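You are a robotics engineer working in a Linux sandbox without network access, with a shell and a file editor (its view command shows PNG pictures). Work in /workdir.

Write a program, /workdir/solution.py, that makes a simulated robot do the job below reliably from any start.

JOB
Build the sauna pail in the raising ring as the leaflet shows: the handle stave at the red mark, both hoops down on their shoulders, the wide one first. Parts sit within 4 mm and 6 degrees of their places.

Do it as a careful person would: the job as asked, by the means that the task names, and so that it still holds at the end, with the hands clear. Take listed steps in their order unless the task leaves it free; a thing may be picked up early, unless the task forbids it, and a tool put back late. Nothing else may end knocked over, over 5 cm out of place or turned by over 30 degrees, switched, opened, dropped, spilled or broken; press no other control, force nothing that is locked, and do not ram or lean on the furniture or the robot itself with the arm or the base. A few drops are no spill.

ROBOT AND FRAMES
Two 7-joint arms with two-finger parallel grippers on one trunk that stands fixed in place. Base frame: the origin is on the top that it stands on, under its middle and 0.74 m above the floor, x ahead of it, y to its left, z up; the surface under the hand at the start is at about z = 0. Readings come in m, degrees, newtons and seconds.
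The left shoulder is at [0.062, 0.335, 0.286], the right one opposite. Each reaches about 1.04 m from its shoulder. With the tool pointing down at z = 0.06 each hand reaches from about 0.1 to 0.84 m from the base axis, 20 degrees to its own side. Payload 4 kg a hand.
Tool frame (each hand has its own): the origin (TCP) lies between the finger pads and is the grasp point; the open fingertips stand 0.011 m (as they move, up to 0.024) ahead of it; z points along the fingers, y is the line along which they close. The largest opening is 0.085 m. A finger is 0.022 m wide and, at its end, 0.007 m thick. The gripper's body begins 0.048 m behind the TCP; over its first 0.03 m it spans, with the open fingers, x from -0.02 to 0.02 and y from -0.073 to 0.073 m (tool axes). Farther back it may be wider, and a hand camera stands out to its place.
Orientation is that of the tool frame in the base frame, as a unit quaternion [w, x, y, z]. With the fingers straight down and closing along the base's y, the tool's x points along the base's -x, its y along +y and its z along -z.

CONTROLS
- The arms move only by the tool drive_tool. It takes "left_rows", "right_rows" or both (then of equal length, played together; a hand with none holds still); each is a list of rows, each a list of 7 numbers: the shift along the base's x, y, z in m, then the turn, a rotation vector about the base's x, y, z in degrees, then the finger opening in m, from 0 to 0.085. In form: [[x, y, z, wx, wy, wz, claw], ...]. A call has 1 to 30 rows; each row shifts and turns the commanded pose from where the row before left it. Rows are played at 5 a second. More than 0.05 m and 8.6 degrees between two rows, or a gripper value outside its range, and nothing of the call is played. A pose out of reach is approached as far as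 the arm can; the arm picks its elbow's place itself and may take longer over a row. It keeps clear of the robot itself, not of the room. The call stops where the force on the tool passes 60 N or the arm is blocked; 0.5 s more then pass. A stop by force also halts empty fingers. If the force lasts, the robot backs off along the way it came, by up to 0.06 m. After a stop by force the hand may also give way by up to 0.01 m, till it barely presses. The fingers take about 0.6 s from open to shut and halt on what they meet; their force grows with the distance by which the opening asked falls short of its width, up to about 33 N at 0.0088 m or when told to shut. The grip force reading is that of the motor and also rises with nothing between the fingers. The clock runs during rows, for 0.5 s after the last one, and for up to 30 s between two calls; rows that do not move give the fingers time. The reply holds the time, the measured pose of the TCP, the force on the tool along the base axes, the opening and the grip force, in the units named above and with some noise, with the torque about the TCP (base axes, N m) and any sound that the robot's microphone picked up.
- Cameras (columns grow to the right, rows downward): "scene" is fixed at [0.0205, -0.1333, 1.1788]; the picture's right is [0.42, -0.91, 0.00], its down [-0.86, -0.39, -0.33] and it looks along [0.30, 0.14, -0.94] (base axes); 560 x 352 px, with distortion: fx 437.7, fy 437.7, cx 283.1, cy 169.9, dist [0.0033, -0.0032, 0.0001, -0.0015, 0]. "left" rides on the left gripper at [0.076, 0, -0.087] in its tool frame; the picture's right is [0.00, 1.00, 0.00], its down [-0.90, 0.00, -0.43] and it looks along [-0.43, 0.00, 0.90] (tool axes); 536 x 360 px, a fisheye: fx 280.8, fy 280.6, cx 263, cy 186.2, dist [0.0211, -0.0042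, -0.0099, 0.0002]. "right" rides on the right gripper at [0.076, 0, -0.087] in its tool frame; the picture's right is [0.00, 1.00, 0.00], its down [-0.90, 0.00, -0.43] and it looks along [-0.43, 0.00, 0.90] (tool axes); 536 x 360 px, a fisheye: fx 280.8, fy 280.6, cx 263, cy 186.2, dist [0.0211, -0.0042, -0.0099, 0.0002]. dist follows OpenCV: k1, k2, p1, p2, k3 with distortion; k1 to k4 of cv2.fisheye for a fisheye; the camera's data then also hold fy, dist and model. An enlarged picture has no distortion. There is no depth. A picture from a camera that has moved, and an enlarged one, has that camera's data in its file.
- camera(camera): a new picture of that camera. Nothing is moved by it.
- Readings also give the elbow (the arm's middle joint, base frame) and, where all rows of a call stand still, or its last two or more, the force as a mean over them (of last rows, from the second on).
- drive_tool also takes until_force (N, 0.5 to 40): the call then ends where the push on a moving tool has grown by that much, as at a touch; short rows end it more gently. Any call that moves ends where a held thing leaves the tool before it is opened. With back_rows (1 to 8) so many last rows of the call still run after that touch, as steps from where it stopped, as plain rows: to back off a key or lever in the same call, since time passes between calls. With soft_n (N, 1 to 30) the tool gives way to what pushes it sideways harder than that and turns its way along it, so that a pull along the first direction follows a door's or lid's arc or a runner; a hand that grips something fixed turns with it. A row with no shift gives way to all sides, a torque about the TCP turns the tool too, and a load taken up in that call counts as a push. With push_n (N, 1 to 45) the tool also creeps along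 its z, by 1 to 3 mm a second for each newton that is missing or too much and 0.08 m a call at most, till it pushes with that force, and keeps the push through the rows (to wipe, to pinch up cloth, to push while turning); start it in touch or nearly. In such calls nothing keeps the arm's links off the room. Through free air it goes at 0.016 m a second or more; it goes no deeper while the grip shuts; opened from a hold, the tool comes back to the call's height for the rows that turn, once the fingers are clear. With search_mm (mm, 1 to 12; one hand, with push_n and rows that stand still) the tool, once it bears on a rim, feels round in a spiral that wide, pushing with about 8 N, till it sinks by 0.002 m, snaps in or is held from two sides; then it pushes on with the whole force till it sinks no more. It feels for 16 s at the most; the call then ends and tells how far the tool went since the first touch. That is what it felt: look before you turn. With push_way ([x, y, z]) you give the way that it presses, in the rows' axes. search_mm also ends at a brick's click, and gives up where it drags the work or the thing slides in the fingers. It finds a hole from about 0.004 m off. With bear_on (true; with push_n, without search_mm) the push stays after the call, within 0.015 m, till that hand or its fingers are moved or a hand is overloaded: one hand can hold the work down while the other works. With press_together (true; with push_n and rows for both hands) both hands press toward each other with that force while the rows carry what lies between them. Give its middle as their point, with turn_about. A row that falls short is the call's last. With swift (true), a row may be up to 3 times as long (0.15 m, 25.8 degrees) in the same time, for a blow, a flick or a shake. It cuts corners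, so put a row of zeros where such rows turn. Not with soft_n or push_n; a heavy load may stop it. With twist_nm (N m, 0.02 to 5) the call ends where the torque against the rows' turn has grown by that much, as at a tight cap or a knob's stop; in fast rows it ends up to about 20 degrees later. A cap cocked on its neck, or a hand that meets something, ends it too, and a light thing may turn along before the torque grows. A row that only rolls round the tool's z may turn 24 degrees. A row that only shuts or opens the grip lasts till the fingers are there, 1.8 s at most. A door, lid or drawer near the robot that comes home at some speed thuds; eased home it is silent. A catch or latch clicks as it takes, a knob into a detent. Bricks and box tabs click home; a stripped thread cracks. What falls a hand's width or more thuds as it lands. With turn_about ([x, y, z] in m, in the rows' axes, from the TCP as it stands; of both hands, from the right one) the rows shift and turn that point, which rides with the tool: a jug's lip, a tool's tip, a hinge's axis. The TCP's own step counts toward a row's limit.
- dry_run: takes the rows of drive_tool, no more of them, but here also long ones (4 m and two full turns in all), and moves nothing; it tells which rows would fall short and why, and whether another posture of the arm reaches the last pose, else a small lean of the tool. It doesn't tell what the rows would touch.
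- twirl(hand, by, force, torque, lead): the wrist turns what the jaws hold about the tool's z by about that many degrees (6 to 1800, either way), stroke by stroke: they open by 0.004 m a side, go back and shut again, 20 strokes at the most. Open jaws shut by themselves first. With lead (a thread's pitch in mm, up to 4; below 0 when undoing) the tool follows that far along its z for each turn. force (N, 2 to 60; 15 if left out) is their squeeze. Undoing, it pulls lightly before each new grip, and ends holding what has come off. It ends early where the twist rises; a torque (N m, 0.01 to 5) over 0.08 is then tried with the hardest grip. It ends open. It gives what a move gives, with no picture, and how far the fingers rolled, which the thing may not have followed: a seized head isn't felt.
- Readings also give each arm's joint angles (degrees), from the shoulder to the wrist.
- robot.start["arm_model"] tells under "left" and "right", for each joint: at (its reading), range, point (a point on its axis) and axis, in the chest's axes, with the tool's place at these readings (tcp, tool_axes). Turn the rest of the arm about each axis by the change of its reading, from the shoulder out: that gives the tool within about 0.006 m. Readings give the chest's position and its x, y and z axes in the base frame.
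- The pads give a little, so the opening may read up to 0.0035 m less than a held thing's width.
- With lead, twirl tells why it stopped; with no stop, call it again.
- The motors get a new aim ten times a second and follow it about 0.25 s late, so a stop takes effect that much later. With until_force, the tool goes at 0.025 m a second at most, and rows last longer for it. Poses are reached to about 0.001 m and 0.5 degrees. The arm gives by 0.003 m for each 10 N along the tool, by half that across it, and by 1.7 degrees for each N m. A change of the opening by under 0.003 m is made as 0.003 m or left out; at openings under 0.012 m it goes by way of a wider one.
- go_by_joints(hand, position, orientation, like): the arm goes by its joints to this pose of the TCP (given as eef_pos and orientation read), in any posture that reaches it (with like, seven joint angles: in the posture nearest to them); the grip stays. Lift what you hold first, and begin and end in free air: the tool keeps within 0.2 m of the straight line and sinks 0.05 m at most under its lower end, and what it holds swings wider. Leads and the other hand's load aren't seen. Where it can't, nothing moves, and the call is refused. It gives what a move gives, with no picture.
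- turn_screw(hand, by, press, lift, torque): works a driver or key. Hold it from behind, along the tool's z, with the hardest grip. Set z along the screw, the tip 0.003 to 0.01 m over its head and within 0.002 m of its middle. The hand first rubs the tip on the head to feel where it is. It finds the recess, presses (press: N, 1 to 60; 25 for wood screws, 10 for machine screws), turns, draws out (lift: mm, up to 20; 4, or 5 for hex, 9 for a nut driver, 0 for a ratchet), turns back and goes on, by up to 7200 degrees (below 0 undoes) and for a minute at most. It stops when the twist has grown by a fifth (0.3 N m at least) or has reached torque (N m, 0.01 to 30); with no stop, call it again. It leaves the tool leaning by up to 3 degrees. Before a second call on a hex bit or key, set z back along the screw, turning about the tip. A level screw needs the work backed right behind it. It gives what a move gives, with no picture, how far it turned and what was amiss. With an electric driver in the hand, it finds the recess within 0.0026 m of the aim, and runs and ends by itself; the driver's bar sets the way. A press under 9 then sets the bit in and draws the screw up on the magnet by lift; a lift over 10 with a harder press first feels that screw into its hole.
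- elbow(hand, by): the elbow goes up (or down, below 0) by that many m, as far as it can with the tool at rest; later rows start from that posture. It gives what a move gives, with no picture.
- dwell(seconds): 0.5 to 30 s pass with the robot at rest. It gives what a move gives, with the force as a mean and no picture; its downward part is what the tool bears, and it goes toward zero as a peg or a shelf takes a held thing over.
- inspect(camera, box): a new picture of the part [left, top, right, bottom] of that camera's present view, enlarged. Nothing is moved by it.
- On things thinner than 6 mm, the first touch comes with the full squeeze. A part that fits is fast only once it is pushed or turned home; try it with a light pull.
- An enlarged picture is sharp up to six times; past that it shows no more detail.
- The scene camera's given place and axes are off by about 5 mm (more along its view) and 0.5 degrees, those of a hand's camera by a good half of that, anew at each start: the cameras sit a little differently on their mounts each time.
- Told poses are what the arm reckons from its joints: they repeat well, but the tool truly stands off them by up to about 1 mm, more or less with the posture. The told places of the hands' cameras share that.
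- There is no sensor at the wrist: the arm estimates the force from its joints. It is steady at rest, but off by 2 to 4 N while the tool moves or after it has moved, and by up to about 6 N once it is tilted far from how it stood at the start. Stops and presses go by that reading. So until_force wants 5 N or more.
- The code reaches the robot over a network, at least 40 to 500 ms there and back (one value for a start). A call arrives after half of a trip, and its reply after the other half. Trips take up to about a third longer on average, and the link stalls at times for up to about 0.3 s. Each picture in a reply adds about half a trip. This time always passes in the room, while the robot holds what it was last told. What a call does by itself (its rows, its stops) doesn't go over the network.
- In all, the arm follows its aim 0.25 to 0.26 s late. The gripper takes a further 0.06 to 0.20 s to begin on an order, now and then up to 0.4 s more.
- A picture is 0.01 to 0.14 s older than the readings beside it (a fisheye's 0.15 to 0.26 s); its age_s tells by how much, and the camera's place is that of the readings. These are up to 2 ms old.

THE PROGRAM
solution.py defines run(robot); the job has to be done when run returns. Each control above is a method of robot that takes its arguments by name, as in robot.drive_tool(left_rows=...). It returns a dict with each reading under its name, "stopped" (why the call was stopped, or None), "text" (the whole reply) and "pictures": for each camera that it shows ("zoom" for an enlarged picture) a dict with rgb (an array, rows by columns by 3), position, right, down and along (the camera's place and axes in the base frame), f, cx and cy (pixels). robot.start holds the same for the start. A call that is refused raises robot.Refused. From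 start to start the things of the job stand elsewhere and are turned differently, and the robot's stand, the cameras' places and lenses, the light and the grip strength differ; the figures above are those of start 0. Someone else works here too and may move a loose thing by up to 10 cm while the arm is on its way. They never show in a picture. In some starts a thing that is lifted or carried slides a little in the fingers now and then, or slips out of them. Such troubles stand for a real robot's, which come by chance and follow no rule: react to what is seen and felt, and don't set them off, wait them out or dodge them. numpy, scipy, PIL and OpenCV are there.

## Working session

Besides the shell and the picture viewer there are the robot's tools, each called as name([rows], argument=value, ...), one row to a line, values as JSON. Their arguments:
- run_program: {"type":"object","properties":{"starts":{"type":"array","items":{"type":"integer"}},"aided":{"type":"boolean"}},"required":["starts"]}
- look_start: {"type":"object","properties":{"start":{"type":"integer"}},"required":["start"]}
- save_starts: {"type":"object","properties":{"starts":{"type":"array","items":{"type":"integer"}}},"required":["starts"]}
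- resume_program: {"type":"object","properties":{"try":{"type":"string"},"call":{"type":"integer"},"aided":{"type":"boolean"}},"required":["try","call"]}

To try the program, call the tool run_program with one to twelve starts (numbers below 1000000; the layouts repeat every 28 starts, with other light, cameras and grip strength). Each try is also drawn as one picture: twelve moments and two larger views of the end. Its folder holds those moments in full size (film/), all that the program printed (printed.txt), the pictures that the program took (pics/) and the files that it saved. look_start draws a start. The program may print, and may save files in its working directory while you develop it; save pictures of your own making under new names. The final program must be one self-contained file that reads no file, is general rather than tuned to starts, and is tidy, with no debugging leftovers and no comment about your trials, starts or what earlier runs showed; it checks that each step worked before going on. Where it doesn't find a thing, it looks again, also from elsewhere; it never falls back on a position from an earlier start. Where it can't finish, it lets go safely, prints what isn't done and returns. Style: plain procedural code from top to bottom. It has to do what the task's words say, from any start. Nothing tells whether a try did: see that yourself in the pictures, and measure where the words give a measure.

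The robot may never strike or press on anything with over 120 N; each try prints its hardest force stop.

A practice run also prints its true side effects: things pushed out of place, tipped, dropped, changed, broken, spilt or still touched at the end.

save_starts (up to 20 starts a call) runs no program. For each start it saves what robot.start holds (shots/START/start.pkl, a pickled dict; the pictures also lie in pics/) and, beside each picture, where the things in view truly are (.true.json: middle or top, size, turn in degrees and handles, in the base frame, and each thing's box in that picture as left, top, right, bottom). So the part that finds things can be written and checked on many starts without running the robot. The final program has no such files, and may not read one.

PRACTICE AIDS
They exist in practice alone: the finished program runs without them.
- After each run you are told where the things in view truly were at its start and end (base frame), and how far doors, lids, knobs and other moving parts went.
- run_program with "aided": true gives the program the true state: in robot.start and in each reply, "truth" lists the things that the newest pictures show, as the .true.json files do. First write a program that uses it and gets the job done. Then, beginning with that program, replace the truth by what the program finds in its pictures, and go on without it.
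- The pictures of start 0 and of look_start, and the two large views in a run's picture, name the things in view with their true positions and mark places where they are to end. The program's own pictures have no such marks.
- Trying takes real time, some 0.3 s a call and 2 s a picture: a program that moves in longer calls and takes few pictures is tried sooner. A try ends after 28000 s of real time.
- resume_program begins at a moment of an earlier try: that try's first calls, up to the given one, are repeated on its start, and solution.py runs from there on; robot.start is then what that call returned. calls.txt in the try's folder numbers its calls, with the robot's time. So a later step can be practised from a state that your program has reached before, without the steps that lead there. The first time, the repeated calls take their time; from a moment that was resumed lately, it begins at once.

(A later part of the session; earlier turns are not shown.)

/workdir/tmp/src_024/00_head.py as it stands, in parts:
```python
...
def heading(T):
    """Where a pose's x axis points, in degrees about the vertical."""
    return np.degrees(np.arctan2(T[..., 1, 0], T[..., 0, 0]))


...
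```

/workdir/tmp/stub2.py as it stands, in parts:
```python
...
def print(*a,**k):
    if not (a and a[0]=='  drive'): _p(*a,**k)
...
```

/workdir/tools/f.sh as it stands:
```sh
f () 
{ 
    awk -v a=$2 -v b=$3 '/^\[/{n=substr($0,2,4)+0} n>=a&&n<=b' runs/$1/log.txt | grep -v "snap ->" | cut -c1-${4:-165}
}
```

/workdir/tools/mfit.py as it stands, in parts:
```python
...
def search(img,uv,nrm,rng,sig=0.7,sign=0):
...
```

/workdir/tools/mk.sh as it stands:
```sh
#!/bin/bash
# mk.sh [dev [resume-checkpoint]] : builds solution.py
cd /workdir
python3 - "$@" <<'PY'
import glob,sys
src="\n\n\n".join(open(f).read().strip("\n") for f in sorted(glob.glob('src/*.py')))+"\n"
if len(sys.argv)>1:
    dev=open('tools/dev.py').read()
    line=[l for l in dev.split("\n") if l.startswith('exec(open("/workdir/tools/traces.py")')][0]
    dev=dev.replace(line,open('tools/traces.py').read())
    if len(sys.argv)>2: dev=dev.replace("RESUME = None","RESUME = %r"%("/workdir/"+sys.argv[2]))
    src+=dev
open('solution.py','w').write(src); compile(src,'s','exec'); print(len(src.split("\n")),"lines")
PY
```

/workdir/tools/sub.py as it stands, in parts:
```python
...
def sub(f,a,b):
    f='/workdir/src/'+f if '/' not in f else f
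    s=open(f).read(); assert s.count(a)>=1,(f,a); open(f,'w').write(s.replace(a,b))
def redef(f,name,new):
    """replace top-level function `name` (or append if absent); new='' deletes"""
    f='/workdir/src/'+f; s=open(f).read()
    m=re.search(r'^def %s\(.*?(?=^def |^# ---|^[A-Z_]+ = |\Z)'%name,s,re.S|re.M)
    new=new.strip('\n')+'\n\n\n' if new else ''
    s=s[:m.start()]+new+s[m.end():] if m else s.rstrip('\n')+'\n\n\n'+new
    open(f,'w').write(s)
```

run_program(starts=[1030,1031,1032,1033,1008,1009,1010,1011,1012,1013,1014,1015])

```text
start 1030: the program ran to its end; ended at 1541 s after 504 calls; force stops 0; side effects: none; picture: runs/024_start1030/film.png
truly, at the start (base frame, m): handle stave middle [0.271, 0.45, 0.005], turned -132.0 degrees; pail stave middle [0.285, 0.346, 0.066], turned 90.0 degrees; pail stave middle [0.285, 0.297, 0.066], turned 90.0 degrees; pail stave middle [0.325, 0.278, 0.029], turned 3.0 degrees; pail stave middle [0.285, 0.208, 0.066], turned 90.0 degrees; pail stave middle [0.396, 0.137, 0.007], turned 168.0 degrees; pail stave middle [0.098, -0.151, 0.007], turned 41.0 degrees; pail stave middle [0.285, -0.251, 0.066], turned -90.0 degrees; pail stave middle [0.233, -0.199, 0.058], turned 133.0 degrees; pail stave middle [0.262, -0.385, 0.032], turned 171.0 degrees; pail stave middle [0.22, -0.488, 0.007], turned -128.0 degrees; wide hoop middle [0.486, 0.342, 0.011], turned 107.0 degrees; narrow hoop middle [0.412, -0.302, 0.007], turned 86.0 degrees; leaflet middle [0.594, 0.007, 0.133], turned -89.0 degrees
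truly, at the end (base frame, m): handle stave middle [0.336, -0.01, 0.106], turned 1.0 degrees; pail stave middle [0.205, 0.009, 0.07], turned 163.0 degrees; pail stave middle [0.226, 0.041, 0.07], turned 130.0 degrees; pail stave middle [0.326, -0.047, 0.07], turned -33.0 degrees; pail stave middle [0.261, 0.056, 0.07], turned 98.0 degrees; pail stave middle [0.205, -0.029, 0.07], turned -163.0 degrees; pail stave middle [0.26, -0.076, 0.07], turned -99.0 degrees; pail stave middle [0.298, 0.051, 0.07], turned 65.0 degrees; pail stave middle [0.326, 0.027, 0.07], turned 33.0 degrees; pail stave middle [0.226, -0.06, 0.07], turned -131.0 degrees; pail stave middle [0.298, -0.071, 0.07], turned -66.0 degrees; wide hoop middle [0.27, -0.009, 0.053], turned 123.0 degrees; narrow hoop middle [0.269, -0.011, 0.103], turned 39.0 degrees
The pail is built.
seated 11 hoops 2 setbacks 0 clock 1541.4 calls 504

start 1031: the program ran to its end; ended at 1818 s after 550 calls; force stops 0; side effects: none; picture: runs/024_start1031/film.png
truly, at the start (base frame, m): handle stave middle [0.471, 0.415, 0.005], turned 175.0 degrees; pail stave middle [0.223, 0.369, 0.019], turned 93.0 degrees; pail stave middle [0.226, 0.289, 0.007], turned -122.0 degrees; pail stave middle [0.267, 0.26, 0.013], turned 3.0 degrees; pail stave middle [0.261, 0.13, 0.007], turned -154.0 degrees; pail stave middle [0.491, -0.035, 0.006], turned 133.0 degrees; pail stave middle [0.431, -0.189, 0.007], turned -36.0 degrees; pail stave middle [0.447, -0.32, 0.006], turned 144.0 degrees; pail stave middle [0.425, -0.372, 0.007], turned 99.0 degrees; pail stave middle [0.335, -0.393, 0.066], turned -90.0 degrees; pail stave middle [0.404, -0.436, 0.011], turned 8.0 degrees; wide hoop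 middle [0.48, 0.24, 0.011], turned -90.0 degrees; narrow hoop middle [0.547, -0.429, 0.007], turned -126.0 degrees; leaflet middle [0.639, -0.073, 0.133], turned -91.0 degrees
truly, at the end (base frame, m): handle stave middle [0.386, -0.06, 0.106], turned 0.0 degrees; pail stave middle [0.255, -0.078, 0.07], turned -164.0 degrees; pail stave middle [0.347, -0.12, 0.07], turned -65.0 degrees; pail stave middle [0.276, -0.11, 0.07], turned -130.0 degrees; pail stave middle [0.276, -0.009, 0.07], turned 131.0 degrees; pail stave middle [0.31, 0.006, 0.07], turned 98.0 degrees; pail stave middle [0.348, 0.001, 0.07], turned 66.0 degrees; pail stave middle [0.255, -0.041, 0.07], turned 163.0 degrees; pail stave middle [0.376, -0.097, 0.07], turned -33.0 degrees; pail stave middle [0.376, -0.024, 0.07], turned 33.0 degrees; pail stave middle [0.31, -0.126, 0.07], turned -98.0 degrees; wide hoop middle [0.32, -0.061, 0.053], turned -69.0 degrees; narrow hoop middle [0.32, -0.061, 0.103], turned -18.0 degrees
The pail is built.
seated 11 hoops 2 setbacks 0 clock 1817.4 calls 550

start 1032: the program ran to its end; ended at 1853 s after 580 calls; force stops 0; side effects: none; picture: runs/024_start1032/film.png
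truly, at the start (base frame, m): handle stave middle [0.308, 0.431, 0.005], turned 11.0 degrees; pail stave middle [0.335, 0.296, 0.066], turned 90.0 degrees; pail stave middle [0.221, 0.351, 0.006], turned -141.0 degrees; pail stave middle [0.335, 0.204, 0.066], turned 90.0 degrees; pail stave middle [0.152, 0.143, 0.007], turned -102.0 degrees; pail stave middle [0.438, 0.109, 0.007], turned 152.0 degrees; pail stave middle [0.428, -0.169, 0.007], turned -158.0 degrees; pail stave middle [0.17, -0.201, 0.006], turned -4.0 degrees; pail stave middle [0.279, -0.316, 0.058], turned 101.0 degrees; pail stave middle [0.176, -0.32, 0.006], turned 18.0 degrees; pail stave middle [0.335, -0.439, 0.066], turned -90.0 degrees; wide hoop middle [0.464, 0.271, 0.011], turned -88.0 degrees; narrow hoop middle [0.482, -0.38, 0.007], turned -106.0 degrees; leaflet middle [0.649, -0.06, 0.133], turned -90.0 degrees
truly, at the end (base frame, m): handle stave middle [0.386, -0.061, 0.106], turned 0.0 degrees; pail stave middle [0.276, -0.009, 0.07], turned 130.0 degrees; pail stave middle [0.276, -0.11, 0.07], turned -130.0 degrees; pail stave middle [0.31, 0.006, 0.07], turned 98.0 degrees; pail stave middle [0.376, -0.097, 0.07], turned -33.0 degrees; pail stave middle [0.347, -0.121, 0.07], turned -65.0 degrees; pail stave middle [0.377, -0.025, 0.07], turned 33.0 degrees; pail stave middle [0.31, -0.126, 0.07], turned -99.0 degrees; pail stave middle [0.348, 0.001, 0.07], turned 65.0 degrees; pail stave middle [0.256, -0.078, 0.07], turned -163.0 degrees; pail stave middle [0.256, -0.041, 0.07], turned 163.0 degrees; wide hoop middle [0.32, -0.061, 0.053], turned -68.0 degrees; narrow hoop middle [0.319, -0.061, 0.103], turned -74.0 degrees
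Setback: the left hand did not lift its part
Setback: the right hand did not lift its part
The pail is built.
seated 11 hoops 2 setbacks 0 clock 1852.5 calls 580

start 1033: the program ran to its end; ended at 1797 s after 581 calls; force stops 0; side effects: none; picture: runs/024_start1033/film.png
truly, at the start (base frame, m): handle stave middle [0.445, 0.382, 0.016], turned -13.0 degrees; pail stave middle [0.448, 0.174, 0.007], turned -163.0 degrees; pail stave middle [0.335, 0.25, 0.066], turned 90.0 degrees; pail stave middle [0.184, 0.277, 0.006], turned -121.0 degrees; pail stave middle [0.463, 0.099, 0.006], turned 165.0 degrees; pail stave middle [0.223, 0.118, 0.007], turned -60.0 degrees; pail stave middle [0.18, -0.173, 0.007], turned -148.0 degrees; pail stave middle [0.225, -0.301, 0.006], turned 1.0 degrees; pail stave middle [0.272, -0.379, 0.007], turned 49.0 degrees; pail stave middle [0.335, -0.393, 0.066], turned -90.0 degrees; pail stave middle [0.261, -0.518, 0.007], turned -76.0 degrees; wide hoop middle [0.545, 0.274, 0.011], turned -80.0 degrees; narrow hoop middle [0.509, -0.395, 0.007], turned -88.0 degrees; leaflet middle [0.649, -0.06, 0.133], turned -90.0 degrees
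truly, at the end (base frame, m): handle stave middle [0.385, -0.061, 0.106], turned 0.0 degrees; pail stave middle [0.277, -0.109, 0.07], turned -131.0 degrees; pail stave middle [0.349, 0.001, 0.07], turned 65.0 degrees; pail stave middle [0.311, -0.125, 0.07], turned -98.0 degrees; pail stave middle [0.256, -0.078, 0.07], turned -163.0 degrees; pail stave middle [0.255, -0.04, 0.07], turned 164.0 degrees; pail stave middle [0.312, 0.007, 0.07], turned 98.0 degrees; pail stave middle [0.278, -0.01, 0.07], turned 131.0 degrees; pail stave middle [0.377, -0.097, 0.07], turned -33.0 degrees; pail stave middle [0.377, -0.024, 0.07], turned 32.0 degrees; pail stave middle [0.348, -0.121, 0.07], turned -66.0 degrees; wide hoop middle [0.321, -0.058, 0.053], turned -44.0 degrees; narrow hoop middle [0.32, -0.06, 0.103], turned 18.0 degrees
The pail is built.
seated 11 hoops 2 setbacks 0 clock 1796.7 calls 581

start 1008: the program ran to its end; ended at 1510 s after 528 calls; force stops 0; side effects: none; picture: runs/024_start1008/film.png
truly, at the start (base frame, m): handle stave middle [0.209, 0.355, 0.005], turned 124.0 degrees; pail stave middle [0.335, 0.296, 0.066], turned 90.0 degrees; pail stave middle [0.335, 0.25, 0.066], turned 90.0 degrees; pail stave middle [0.335, 0.204, 0.066], turned 90.0 degrees; pail stave middle [0.453, 0.126, 0.007], turned 80.0 degrees; pail stave middle [0.42, 0.076, 0.007], turned -11.0 degrees; pail stave middle [0.43, -0.219, 0.007], turned 34.0 degrees; pail stave middle [0.335, -0.301, 0.066], turned -90.0 degrees; pail stave middle [0.423, -0.349, 0.007], turned -12.0 degrees; pail stave middle [0.427, -0.383, 0.019], turned -143.0 degrees; pail stave middle [0.38, -0.502, 0.007], turned -66.0 degrees; wide hoop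 middle [0.516, 0.27, 0.011], turned 8.0 degrees; narrow hoop middle [0.563, -0.423, 0.007], turned 91.0 degrees; leaflet middle [0.649, -0.06, 0.133], turned -90.0 degrees
truly, at the end (base frame, m): handle stave middle [0.386, -0.059, 0.106], turned 0.0 degrees; pail stave middle [0.255, -0.041, 0.07], turned 164.0 degrees; pail stave middle [0.31, 0.006, 0.07], turned 98.0 degrees; pail stave middle [0.275, -0.01, 0.07], turned 130.0 degrees; pail stave middle [0.377, -0.095, 0.07], turned -32.0 degrees; pail stave middle [0.376, -0.023, 0.07], turned 33.0 degrees; pail stave middle [0.256, -0.079, 0.07], turned -165.0 degrees; pail stave middle [0.347, 0.001, 0.07], turned 66.0 degrees; pail stave middle [0.348, -0.121, 0.07], turned -66.0 degrees; pail stave middle [0.276, -0.111, 0.069], turned -132.0 degrees; pail stave middle [0.31, -0.126, 0.07], turned -98.0 degrees; wide hoop middle [0.319, -0.06, 0.053], turned 31.0 degrees; narrow hoop middle [0.32, -0.061, 0.103], turned 163.0 degrees
The pail is built.
seated 11 hoops 2 setbacks 0 clock 1509.7 calls 528

start 1009: the program ran to its end; ended at 1881 s after 627 calls; force stops 0; side effects: none; picture: runs/024_start1009/film.png
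truly, at the start (base frame, m): handle stave middle [0.318, 0.658, 0.005], turned 15.0 degrees; pail stave middle [0.235, 0.546, 0.066], turned 90.0 degrees; pail stave middle [0.235, 0.5, 0.066], turned 90.0 degrees; pail stave middle [0.235, 0.454, 0.066], turned 90.0 degrees; pail stave middle [0.192, 0.406, 0.028], turned 177.0 degrees; pail stave middle [0.375, 0.218, 0.006], turned 96.0 degrees; pail stave middle [0.245, 0.054, 0.007], turned -23.0 degrees; pail stave middle [0.323, 0.036, 0.007], turned 175.0 degrees; pail stave middle [0.324, -0.046, 0.007], turned -163.0 degrees; pail stave middle [0.235, -0.143, 0.066], turned -90.0 degrees; pail stave middle [0.235, -0.189, 0.066], turned -90.0 degrees; wide hoop middle [0.388, 0.508, 0.011], turned 93.0 degrees; narrow hoop middle [0.441, -0.144, 0.007], turned 162.0 degrees; leaflet middle [0.525, 0.194, 0.133], turned -86.0 degrees
truly, at the end (base frame, m): handle stave middle [0.286, 0.19, 0.106], turned 0.0 degrees; pail stave middle [0.21, 0.256, 0.07], turned 98.0 degrees; pail stave middle [0.175, 0.139, 0.07], turned -131.0 degrees; pail stave middle [0.176, 0.24, 0.07], turned 131.0 degrees; pail stave middle [0.247, 0.129, 0.07], turned -66.0 degrees; pail stave middle [0.248, 0.251, 0.07], turned 66.0 degrees; pail stave middle [0.277, 0.226, 0.07], turned 33.0 degrees; pail stave middle [0.21, 0.124, 0.07], turned -98.0 degrees; pail stave middle [0.276, 0.154, 0.07], turned -33.0 degrees; pail stave middle [0.155, 0.209, 0.07], turned 164.0 degrees; pail stave middle [0.155, 0.172, 0.07], turned -163.0 degrees; wide hoop middle [0.22, 0.189, 0.053], turned -125.0 degrees; narrow hoop middle [0.219, 0.191, 0.103], turned -30.0 degrees; gable middle [0.315, -0.675, 0.028], turned -90.0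 degrees
Setback: the stave cannot go in as it is held
The pail is built.
seated 11 hoops 2 setbacks 0 clock 1881.1 calls 627

start 1010: the program ran to its end; ended at 2006 s after 681 calls; force stops 0; side effects: none; picture: runs/024_start1010/film.png
truly, at the start (base frame, m): handle stave middle [0.37, 0.655, 0.005], turned 60.0 degrees; pail stave middle [0.379, 0.552, 0.027], turned 0.0 degrees; pail stave middle [0.335, 0.45, 0.066], turned 90.0 degrees; pail stave middle [0.25, 0.412, 0.007], turned 17.0 degrees; pail stave middle [0.272, 0.325, 0.007], turned 123.0 degrees; pail stave middle [0.335, 0.312, 0.066], turned 90.0 degrees; pail stave middle [0.266, -0.004, 0.007], turned 142.0 degrees; pail stave middle [0.171, 0.008, 0.006], turned -110.0 degrees; pail stave middle [0.263, -0.065, 0.013], turned -90.0 degrees; pail stave middle [0.241, -0.266, 0.007], turned 72.0 degrees; pail stave middle [0.141, -0.198, 0.007], turned 0.0 degrees; wide hoop middle [0.525, 0.475, 0.011], turned 101.0 degrees; narrow hoop middle [0.515, -0.229, 0.007], turned -165.0 degrees; leaflet middle [0.602, 0.128, 0.133], turned -88.0 degrees
truly, at the end (base frame, m): handle stave middle [0.386, 0.14, 0.106], turned 0.0 degrees; pail stave middle [0.256, 0.159, 0.07], turned 164.0 degrees; pail stave middle [0.348, 0.201, 0.07], turned 65.0 degrees; pail stave middle [0.256, 0.122, 0.07], turned -164.0 degrees; pail stave middle [0.311, 0.206, 0.07], turned 98.0 degrees; pail stave middle [0.377, 0.176, 0.07], turned 33.0 degrees; pail stave middle [0.31, 0.075, 0.07], turned -99.0 degrees; pail stave middle [0.276, 0.191, 0.07], turned 131.0 degrees; pail stave middle [0.275, 0.09, 0.07], turned -131.0 degrees; pail stave middle [0.348, 0.079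, 0.07], turned -66.0 degrees; pail stave middle [0.376, 0.104, 0.07], turned -33.0 degrees; wide hoop middle [0.32, 0.141, 0.053], turned 161.0 degrees; narrow hoop middle [0.32, 0.139, 0.103], turned -114.0 degrees
Setback: the left hand did not lift its part
Setback: the right arm was stopped: stopped (right hand): the held thing left the tool; the commanded pose is now the measured one
The pail is built.
seated 11 hoops 2 setbacks 0 clock 2005.7 calls 681

start 1011: the program ran to its end; ended at 1847 s after 548 calls; force stops 0; side effects: none; picture: runs/024_start1011/film.png
truly, at the start (base frame, m): handle stave middle [0.471, 0.385, 0.007], turned 171.0 degrees; pail stave middle [0.412, 0.258, 0.006], turned 89.0 degrees; pail stave middle [0.266, 0.229, 0.007], turned -34.0 degrees; pail stave middle [0.335, 0.204, 0.066], turned 90.0 degrees; pail stave middle [0.451, 0.132, 0.007], turned -75.0 degrees; pail stave middle [0.318, 0.072, 0.007], turned 132.0 degrees; pail stave middle [0.232, -0.235, 0.007], turned -177.0 degrees; pail stave middle [0.335, -0.301, 0.066], turned -90.0 degrees; pail stave middle [0.335, -0.347, 0.066], turned -90.0 degrees; pail stave middle [0.335, -0.393, 0.066], turned -90.0 degrees; pail stave middle [0.151, -0.343, 0.007], turned 42.0 degrees; wide hoop middle [0.549, 0.255, 0.011], turned -174.0 degrees; narrow hoop middle [0.498, -0.383, 0.007], turned 166.0 degrees; leaflet middle [0.649, -0.06, 0.133], turned -90.0 degrees
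truly, at the end (base frame, m): handle stave middle [0.386, -0.059, 0.106], turned 1.0 degrees; pail stave middle [0.276, -0.11, 0.07], turned -131.0 degrees; pail stave middle [0.377, -0.096, 0.07], turned -34.0 degrees; pail stave middle [0.255, -0.041, 0.07], turned 163.0 degrees; pail stave middle [0.311, -0.126, 0.07], turned -98.0 degrees; pail stave middle [0.377, -0.024, 0.07], turned 34.0 degrees; pail stave middle [0.255, -0.079, 0.07], turned -164.0 degrees; pail stave middle [0.31, 0.006, 0.07], turned 98.0 degrees; pail stave middle [0.348, 0.001, 0.07], turned 65.0 degrees; pail stave middle [0.276, -0.009, 0.07], turned 131.0 degrees; pail stave middle [0.348, -0.121, 0.07], turned -66.0 degrees; wide hoop middle [0.32, -0.059, 0.053], turned -167.0 degrees; narrow hoop middle [0.32, -0.061, 0.103], turned -179.0 degrees
Setback: the left arm was stopped: stopped (left hand): the held thing left the tool; the commanded pose is now the measured one
The pail is built.
seated 11 hoops 2 setbacks 0 clock 1846.3 calls 548

start 1012: the program ran to its end; ended at 1542 s after 515 calls; force stops 0; side effects: none; picture: runs/024_start1012/film.png
truly, at the start (base frame, m): handle stave middle [0.317, 0.587, 0.005], turned 40.0 degrees; pail stave middle [0.272, 0.482, 0.007], turned 58.0 degrees; pail stave middle [0.352, 0.425, 0.042], turned 0.0 degrees; pail stave middle [0.252, 0.378, 0.007], turned 78.0 degrees; pail stave middle [0.335, 0.358, 0.066], turned 90.0 degrees; pail stave middle [0.301, 0.281, 0.017], turned -103.0 degrees; pail stave middle [0.225, -0.02, 0.007], turned 179.0 degrees; pail stave middle [0.335, -0.101, 0.066], turned -90.0 degrees; pail stave middle [0.335, -0.147, 0.066], turned -90.0 degrees; pail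 stave middle [0.128, -0.179, 0.007], turned 77.0 degrees; pail stave middle [0.342, -0.313, 0.007], turned -81.0 degrees; wide hoop middle [0.481, 0.44, 0.011], turned -90.0 degrees; narrow hoop middle [0.53, -0.24, 0.007], turned -115.0 degrees; leaflet middle [0.602, 0.126, 0.133], turned -82.0 degrees
truly, at the end (base frame, m): handle stave middle [0.386, 0.14, 0.106], turned 0.0 degrees; pail stave middle [0.377, 0.104, 0.07], turned -33.0 degrees; pail stave middle [0.275, 0.09, 0.07], turned -131.0 degrees; pail stave middle [0.31, 0.075, 0.07], turned -98.0 degrees; pail stave middle [0.276, 0.191, 0.07], turned 131.0 degrees; pail stave middle [0.376, 0.176, 0.07], turned 33.0 degrees; pail stave middle [0.256, 0.16, 0.07], turned 164.0 degrees; pail stave middle [0.311, 0.207, 0.07], turned 98.0 degrees; pail stave middle [0.348, 0.201, 0.07], turned 66.0 degrees; pail stave middle [0.348, 0.079, 0.07], turned -66.0 degrees; pail stave middle [0.255, 0.122, 0.07], turned -163.0 degrees; wide hoop middle [0.32, 0.14, 0.053], turned -92.0 degrees; narrow hoop middle [0.319, 0.14, 0.103], turned -79.0 degrees
The pail is built.
seated 11 hoops 2 setbacks 0 clock 1542.3 calls 515

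start 1013: the program ran to its end; ended at 1940 s after 600 calls; force stops 0; side effects: none; picture: runs/024_start1013/film.png
truly, at the start (base frame, m): handle stave middle [0.299, 0.393, 0.005], turned -156.0 degrees; pail stave middle [0.085, 0.176, 0.006], turned 4.0 degrees; pail stave middle [0.356, 0.144, 0.006], turned -79.0 degrees; pail stave middle [0.223, 0.168, 0.023], turned -179.0 degrees; pail stave middle [0.191, 0.081, 0.007], turned 66.0 degrees; pail stave middle [0.246, -0.006, 0.034], turned 98.0 degrees; pail stave middle [0.408, -0.233, 0.007], turned 107.0 degrees; pail stave middle [0.263, -0.296, 0.032], turned -147.0 degrees; pail stave middle [0.285, -0.397, 0.066], turned -90.0 degrees; pail stave middle [0.228, -0.434, 0.007], turned -136.0 degrees; pail stave middle [0.378, -0.555, 0.007], turned 49.0 degrees; wide hoop middle [0.451, 0.22, 0.011], turned -113.0 degrees; narrow hoop middle [0.438, -0.418, 0.007], turned -96.0 degrees; leaflet middle [0.599, -0.11, 0.133], turned -90.0 degrees
truly, at the end (base frame, m): handle stave middle [0.336, -0.11, 0.106], turned 0.0 degrees; pail stave middle [0.205, -0.091, 0.07], turned 163.0 degrees; pail stave middle [0.206, -0.128, 0.07], turned -163.0 degrees; pail stave middle [0.226, -0.16, 0.07], turned -131.0 degrees; pail stave middle [0.298, -0.171, 0.07], turned -65.0 degrees; pail stave middle [0.327, -0.074, 0.07], turned 33.0 degrees; pail stave middle [0.261, -0.043, 0.07], turned 98.0 degrees; pail stave middle [0.226, -0.059, 0.07], turned 131.0 degrees; pail stave middle [0.299, -0.049, 0.07], turned 66.0 degrees; pail stave middle [0.326, -0.146, 0.07], turned -33.0 degrees; pail stave middle [0.261, -0.176, 0.07], turned -98.0 degrees; wide hoop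 middle [0.27, -0.11, 0.053], turned -104.0 degrees; narrow hoop middle [0.27, -0.109, 0.103], turned -67.0 degrees
The pail is built.
seated 11 hoops 2 setbacks 0 clock 1939.6 calls 600

start 1014: the program ran to its end; ended at 1645 s after 510 calls; force stops 0; side effects: none; picture: runs/024_start1014/film.png
truly, at the start (base frame, m): handle stave middle [0.428, 0.215, 0.005], turned 54.0 degrees; pail stave middle [0.123, 0.176, 0.007], turned -149.0 degrees; pail stave middle [0.335, 0.15, 0.066], turned 90.0 degrees; pail stave middle [0.335, 0.104, 0.066], turned 90.0 degrees; pail stave middle [0.294, 0.031, 0.029], turned -2.0 degrees; pail stave middle [0.469, 0.046, 0.007], turned 65.0 degrees; pail stave middle [0.335, -0.313, 0.007], turned 144.0 degrees; pail stave middle [0.255, -0.347, 0.015], turned -141.0 degrees; pail stave middle [0.335, -0.447, 0.066], turned -90.0 degrees; pail stave middle [0.256, -0.524, 0.007], turned 34.0 degrees; pail stave middle [0.177, -0.565, 0.006], turned -38.0 degrees; wide hoop middle [0.535, 0.154, 0.011], turned -94.0 degrees; narrow hoop middle [0.517, -0.491, 0.007], turned -6.0 degrees; leaflet middle [0.639, -0.164, 0.133], turned -89.0 degrees
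truly, at the end (base frame, m): handle stave middle [0.386, -0.16, 0.106], turned 0.0 degrees; pail stave middle [0.348, -0.221, 0.07], turned -65.0 degrees; pail stave middle [0.349, -0.099, 0.07], turned 66.0 degrees; pail stave middle [0.311, -0.094, 0.07], turned 98.0 degrees; pail stave middle [0.277, -0.109, 0.07], turned 131.0 degrees; pail stave middle [0.276, -0.21, 0.07], turned -130.0 degrees; pail stave middle [0.255, -0.178, 0.07], turned -164.0 degrees; pail stave middle [0.256, -0.14, 0.07], turned 164.0 degrees; pail stave middle [0.377, -0.124, 0.07], turned 33.0 degrees; pail stave middle [0.376, -0.196, 0.07], turned -33.0 degrees; pail stave middle [0.31, -0.226, 0.07], turned -98.0 degrees; wide hoop middle [0.32, -0.16, 0.053], turned -130.0 degrees; narrow hoop middle [0.32, -0.159, 0.103], turned -18.0 degrees
The pail is built.
seated 11 hoops 2 setbacks 0 clock 1644.8 calls 510

start 1015: the program ran to its end; ended at 1720 s after 534 calls; force stops 0; side effects: none; picture: runs/024_start1015/film.png
truly, at the start (base frame, m): handle stave middle [0.322, 0.412, 0.005], turned 120.0 degrees; pail stave middle [0.311, 0.354, 0.032], turned 179.0 degrees; pail stave middle [0.262, 0.273, 0.007], turned 111.0 degrees; pail stave middle [0.335, 0.204, 0.066], turned 90.0 degrees; pail stave middle [0.272, 0.164, 0.007], turned -143.0 degrees; pail stave middle [0.469, 0.01, 0.007], turned -136.0 degrees; pail stave middle [0.421, -0.218, 0.007], turned -140.0 degrees; pail stave middle [0.335, -0.301, 0.066], turned -90.0 degrees; pail stave middle [0.335, -0.347, 0.066], turned -90.0 degrees; pail stave middle [0.265, -0.382, 0.007], turned -62.0 degrees; pail stave middle [0.239, -0.515, 0.007], turned 148.0 degrees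; wide hoop middle [0.548, 0.313, 0.011], turned 127.0 degrees; narrow hoop middle [0.518, -0.392, 0.007], turned -75.0 degrees; leaflet middle [0.642, -0.057, 0.133], turned -91.0 degrees
truly, at the end (base frame, m): handle stave middle [0.386, -0.06, 0.106], turned 0.0 degrees; pail stave middle [0.256, -0.079, 0.07], turned -164.0 degrees; pail stave middle [0.311, -0.126, 0.07], turned -98.0 degrees; pail stave middle [0.348, 0.001, 0.07], turned 66.0 degrees; pail stave middle [0.276, -0.111, 0.07], turned -131.0 degrees; pail stave middle [0.377, -0.024, 0.07], turned 33.0 degrees; pail stave middle [0.256, -0.041, 0.07], turned 163.0 degrees; pail stave middle [0.276, -0.009, 0.07], turned 131.0 degrees; pail stave middle [0.311, 0.006, 0.07], turned 98.0 degrees; pail stave middle [0.348, -0.12, 0.07], turned -65.0 degrees; pail stave middle [0.376, -0.096, 0.07], turned -33.0 degrees; wide hoop middle [0.32, -0.061, 0.053], turned 86.0 degrees; narrow hoop middle [0.32, -0.06, 0.103], turned -19.0 degrees
The pail is built.
seated 11 hoops 2 setbacks 0 clock 1719.6 calls 534
```

```bash
cd /workdir; diff -r src tmp/src_024 && echo same; n=$(grep "cannot go in" runs/024_start1009/log.txt | head -1 | cut -c2-5); . tools/f.sh; f 024_start1009 $((n-32)) $((n+1)) 150
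```

```text
same
[ 221  685.5]   drive l [0. 0. 0.] [0. 0. 0.] claw 0.026  F [1.8, -1.4, 0.0] w 0.0264 
[ 223  686.6]   drive l [ -0.1  -0.5 -29.9] [ 0.2 -0.1  0.1] claw 0.026 {'until_force': 15} F [1.5, 0.2, 1.5] w 0.0264 
[ 224  689.1]   drive l [-15.6   2.  -31.4] [-0.2  0.1 -0. ] claw 0.026 {'until_force': 15} F [2.6, 0.1, 1.6] w 0.0264 
[ 225  691.4]   drive l [0. 0. 0.] [0. 0. 0.] claw 0.0  F [2.5, 0.1, 1.8] w 0.0096 
[ 226  692.8]   drive l [  0.    0.  133.4] [0. 0. 0.] claw 0.0 {'until_force': 25} F [0.6, -0.5, -0.3] w 0.0096 
[ 226  698.9] seat left
[ 235  715.8]   check_grip left [pic,pic] array [0.0000,0.0100,0.0100,0.3000]
[ 235  715.8]   check_grip -> 2.0 mm 3.1 deg  (0.1s)
[ 236  715.8]   drive l [  -0.8   -1.  -108. ] [ 2.  -2.1 -0.1] claw 0.0 {'until_force': 10} F [1.3, -0.7, 0.2] w 0.0096 
[ 237  723.3]   drive l [  8.6 -12.5  -1.4] [ 0.3  0.3 -0.5] claw 0.0 {'until_force': 10} F [1.3, -0.7, 0.4] w 0.0096 
[ 238  724.7]   drive l [ -0.3   0.1 -32.2] [-0.3 -0.1  0.2] claw 0.0 {'until_force': 10} F [2.9, -0.7, -2.9] w 0.0096 stopped in row 7 (left hand): t
[ 239  726.8]   drive l [-0.6 -0.1 15.5] [ 0.2  0.3 -0.3] claw 0.0 {'until_force': 25} F [1.5, 0.5, -0.2] w 0.0096 
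[ 240  728.3]   drive l [-8.8 11.   2.8] [-0.3 -0.6  0.2] claw 0.0 {'until_force': 25} F [0.9, -0.3, -0.7] w 0.0096 
[ 241  729.6]   drive l [ -0.7   0.9 106.7] [ 0.  -0.4  0.1] claw 0.0 {'until_force': 25} F [0.4, -1.2, -0.1] w 0.0096 
[ 252  760.2]   check_grip left [pic,pic] array [0.0000,0.0100,0.0100,0.3000]
[ 252  760.2]   check_grip -> 2.1 mm 4.1 deg  (0.1s)
[ 252  760.2]   !!SETBACK in seat the stave cannot go in as it is held
[ 252  760.2] free_hands
[ 253  760.2]   drive l [0. 0. 0.] [0. 0. 0.] claw 0.0  F [1.0, -0.1, 0.5] w 0.0096 
[ 253  762.5]   put_down left
```

```bash
cd /workdir && tools/mk.sh && python3 - <<'EOF'
import ast,re,builtins,symtable
s=open('solution.py').read(); t=ast.parse(s)
top=[n.name for n in t.body if isinstance(n,(ast.FunctionDef,ast.ClassDef))]+[x.id for n in t.body if isinstance(n,ast.Assign) for x in n.targets if isinstance(x,ast.Name)]
imp=[(a.asname or a.name) for n in t.body if isinstance(n,(ast.Import,ast.ImportFrom)) for a in n.names]
loads={n.id for n in ast.walk(t) if isinstance(n,ast.Name) and isinstance(n.ctx,ast.Load)}
print('unused:',[n for n in top+imp if n not in loads]); print('dups:',[n for n in set(top) if top.count(n)>1])
def walk(tb):
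    for sy in tb.get_symbols():
        if sy.is_global() and sy.is_referenced() and sy.get_name() not in top+imp and not hasattr(builtins,sy.get_name()): print('undefined',tb.get_name(),sy.get_name())
    for c in tb.get_children(): walk(c)
walk(symtable.symtable(s,'s','exec'))
for f in ast.walk(t):
    if isinstance(f,ast.FunctionDef):
        L={n.id for n in ast.walk(f) if isinstance(n,ast.Name) and isinstance(n.ctx,ast.Load)}
        u=[n.id for n in ast.walk(f) if isinstance(n,ast.Name) and isinstance(n.ctx,ast.Store) and n.id not in L and n.id!='_']+[a.arg for a in f.args.args if a.arg not in L]
        if u: print('unused local',f.name,u)
print('longest',max(map(len,s.split('\n'))))
print([l.strip() for l in s.split('\n') if re.search(r'\bopen\(|pickle|truth|debug|print\(|imwrite|trial|TODO',l)])
EOF
md5sum solution.py; cp solution.py tmp/final_solution.py
```

```text
2198 lines
unused: ['heading', 'run']
dups: []
longest 118
['print("Setback:", setback)', 'print("Not in place: " + ", ".join(missing) if missing else "The pail is built.")']
582f551e31ad4d0ce91b3f454bf4a7a1  solution.py
```

```bash
cd /workdir && python3 - <<'EOF'
exec(open('tools/sub.py').read())
redef('00_head.py','heading','')
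open('tools/offline.py','a').write("\ndef heading(T): return np.degrees(np.arctan2(T[..., 1, 0], T[..., 0, 0]))\n")
EOF
tools/mk.sh && grep -n "heading(" solution.py; diff tmp/final_solution.py solution.py; cp solution.py tmp/final_solution.py; python3 -c "import solution; print(solution.run)"; rm -rf __pycache__
```

```text
2193 lines
107,111d106
< def heading(T):
<     """Where a pose's x axis points, in degrees about the vertical."""
<     return np.degrees(np.arctan2(T[..., 1, 0], T[..., 0, 0]))
< 
< 
<function run at 0x7f5d5a9dba60>
```

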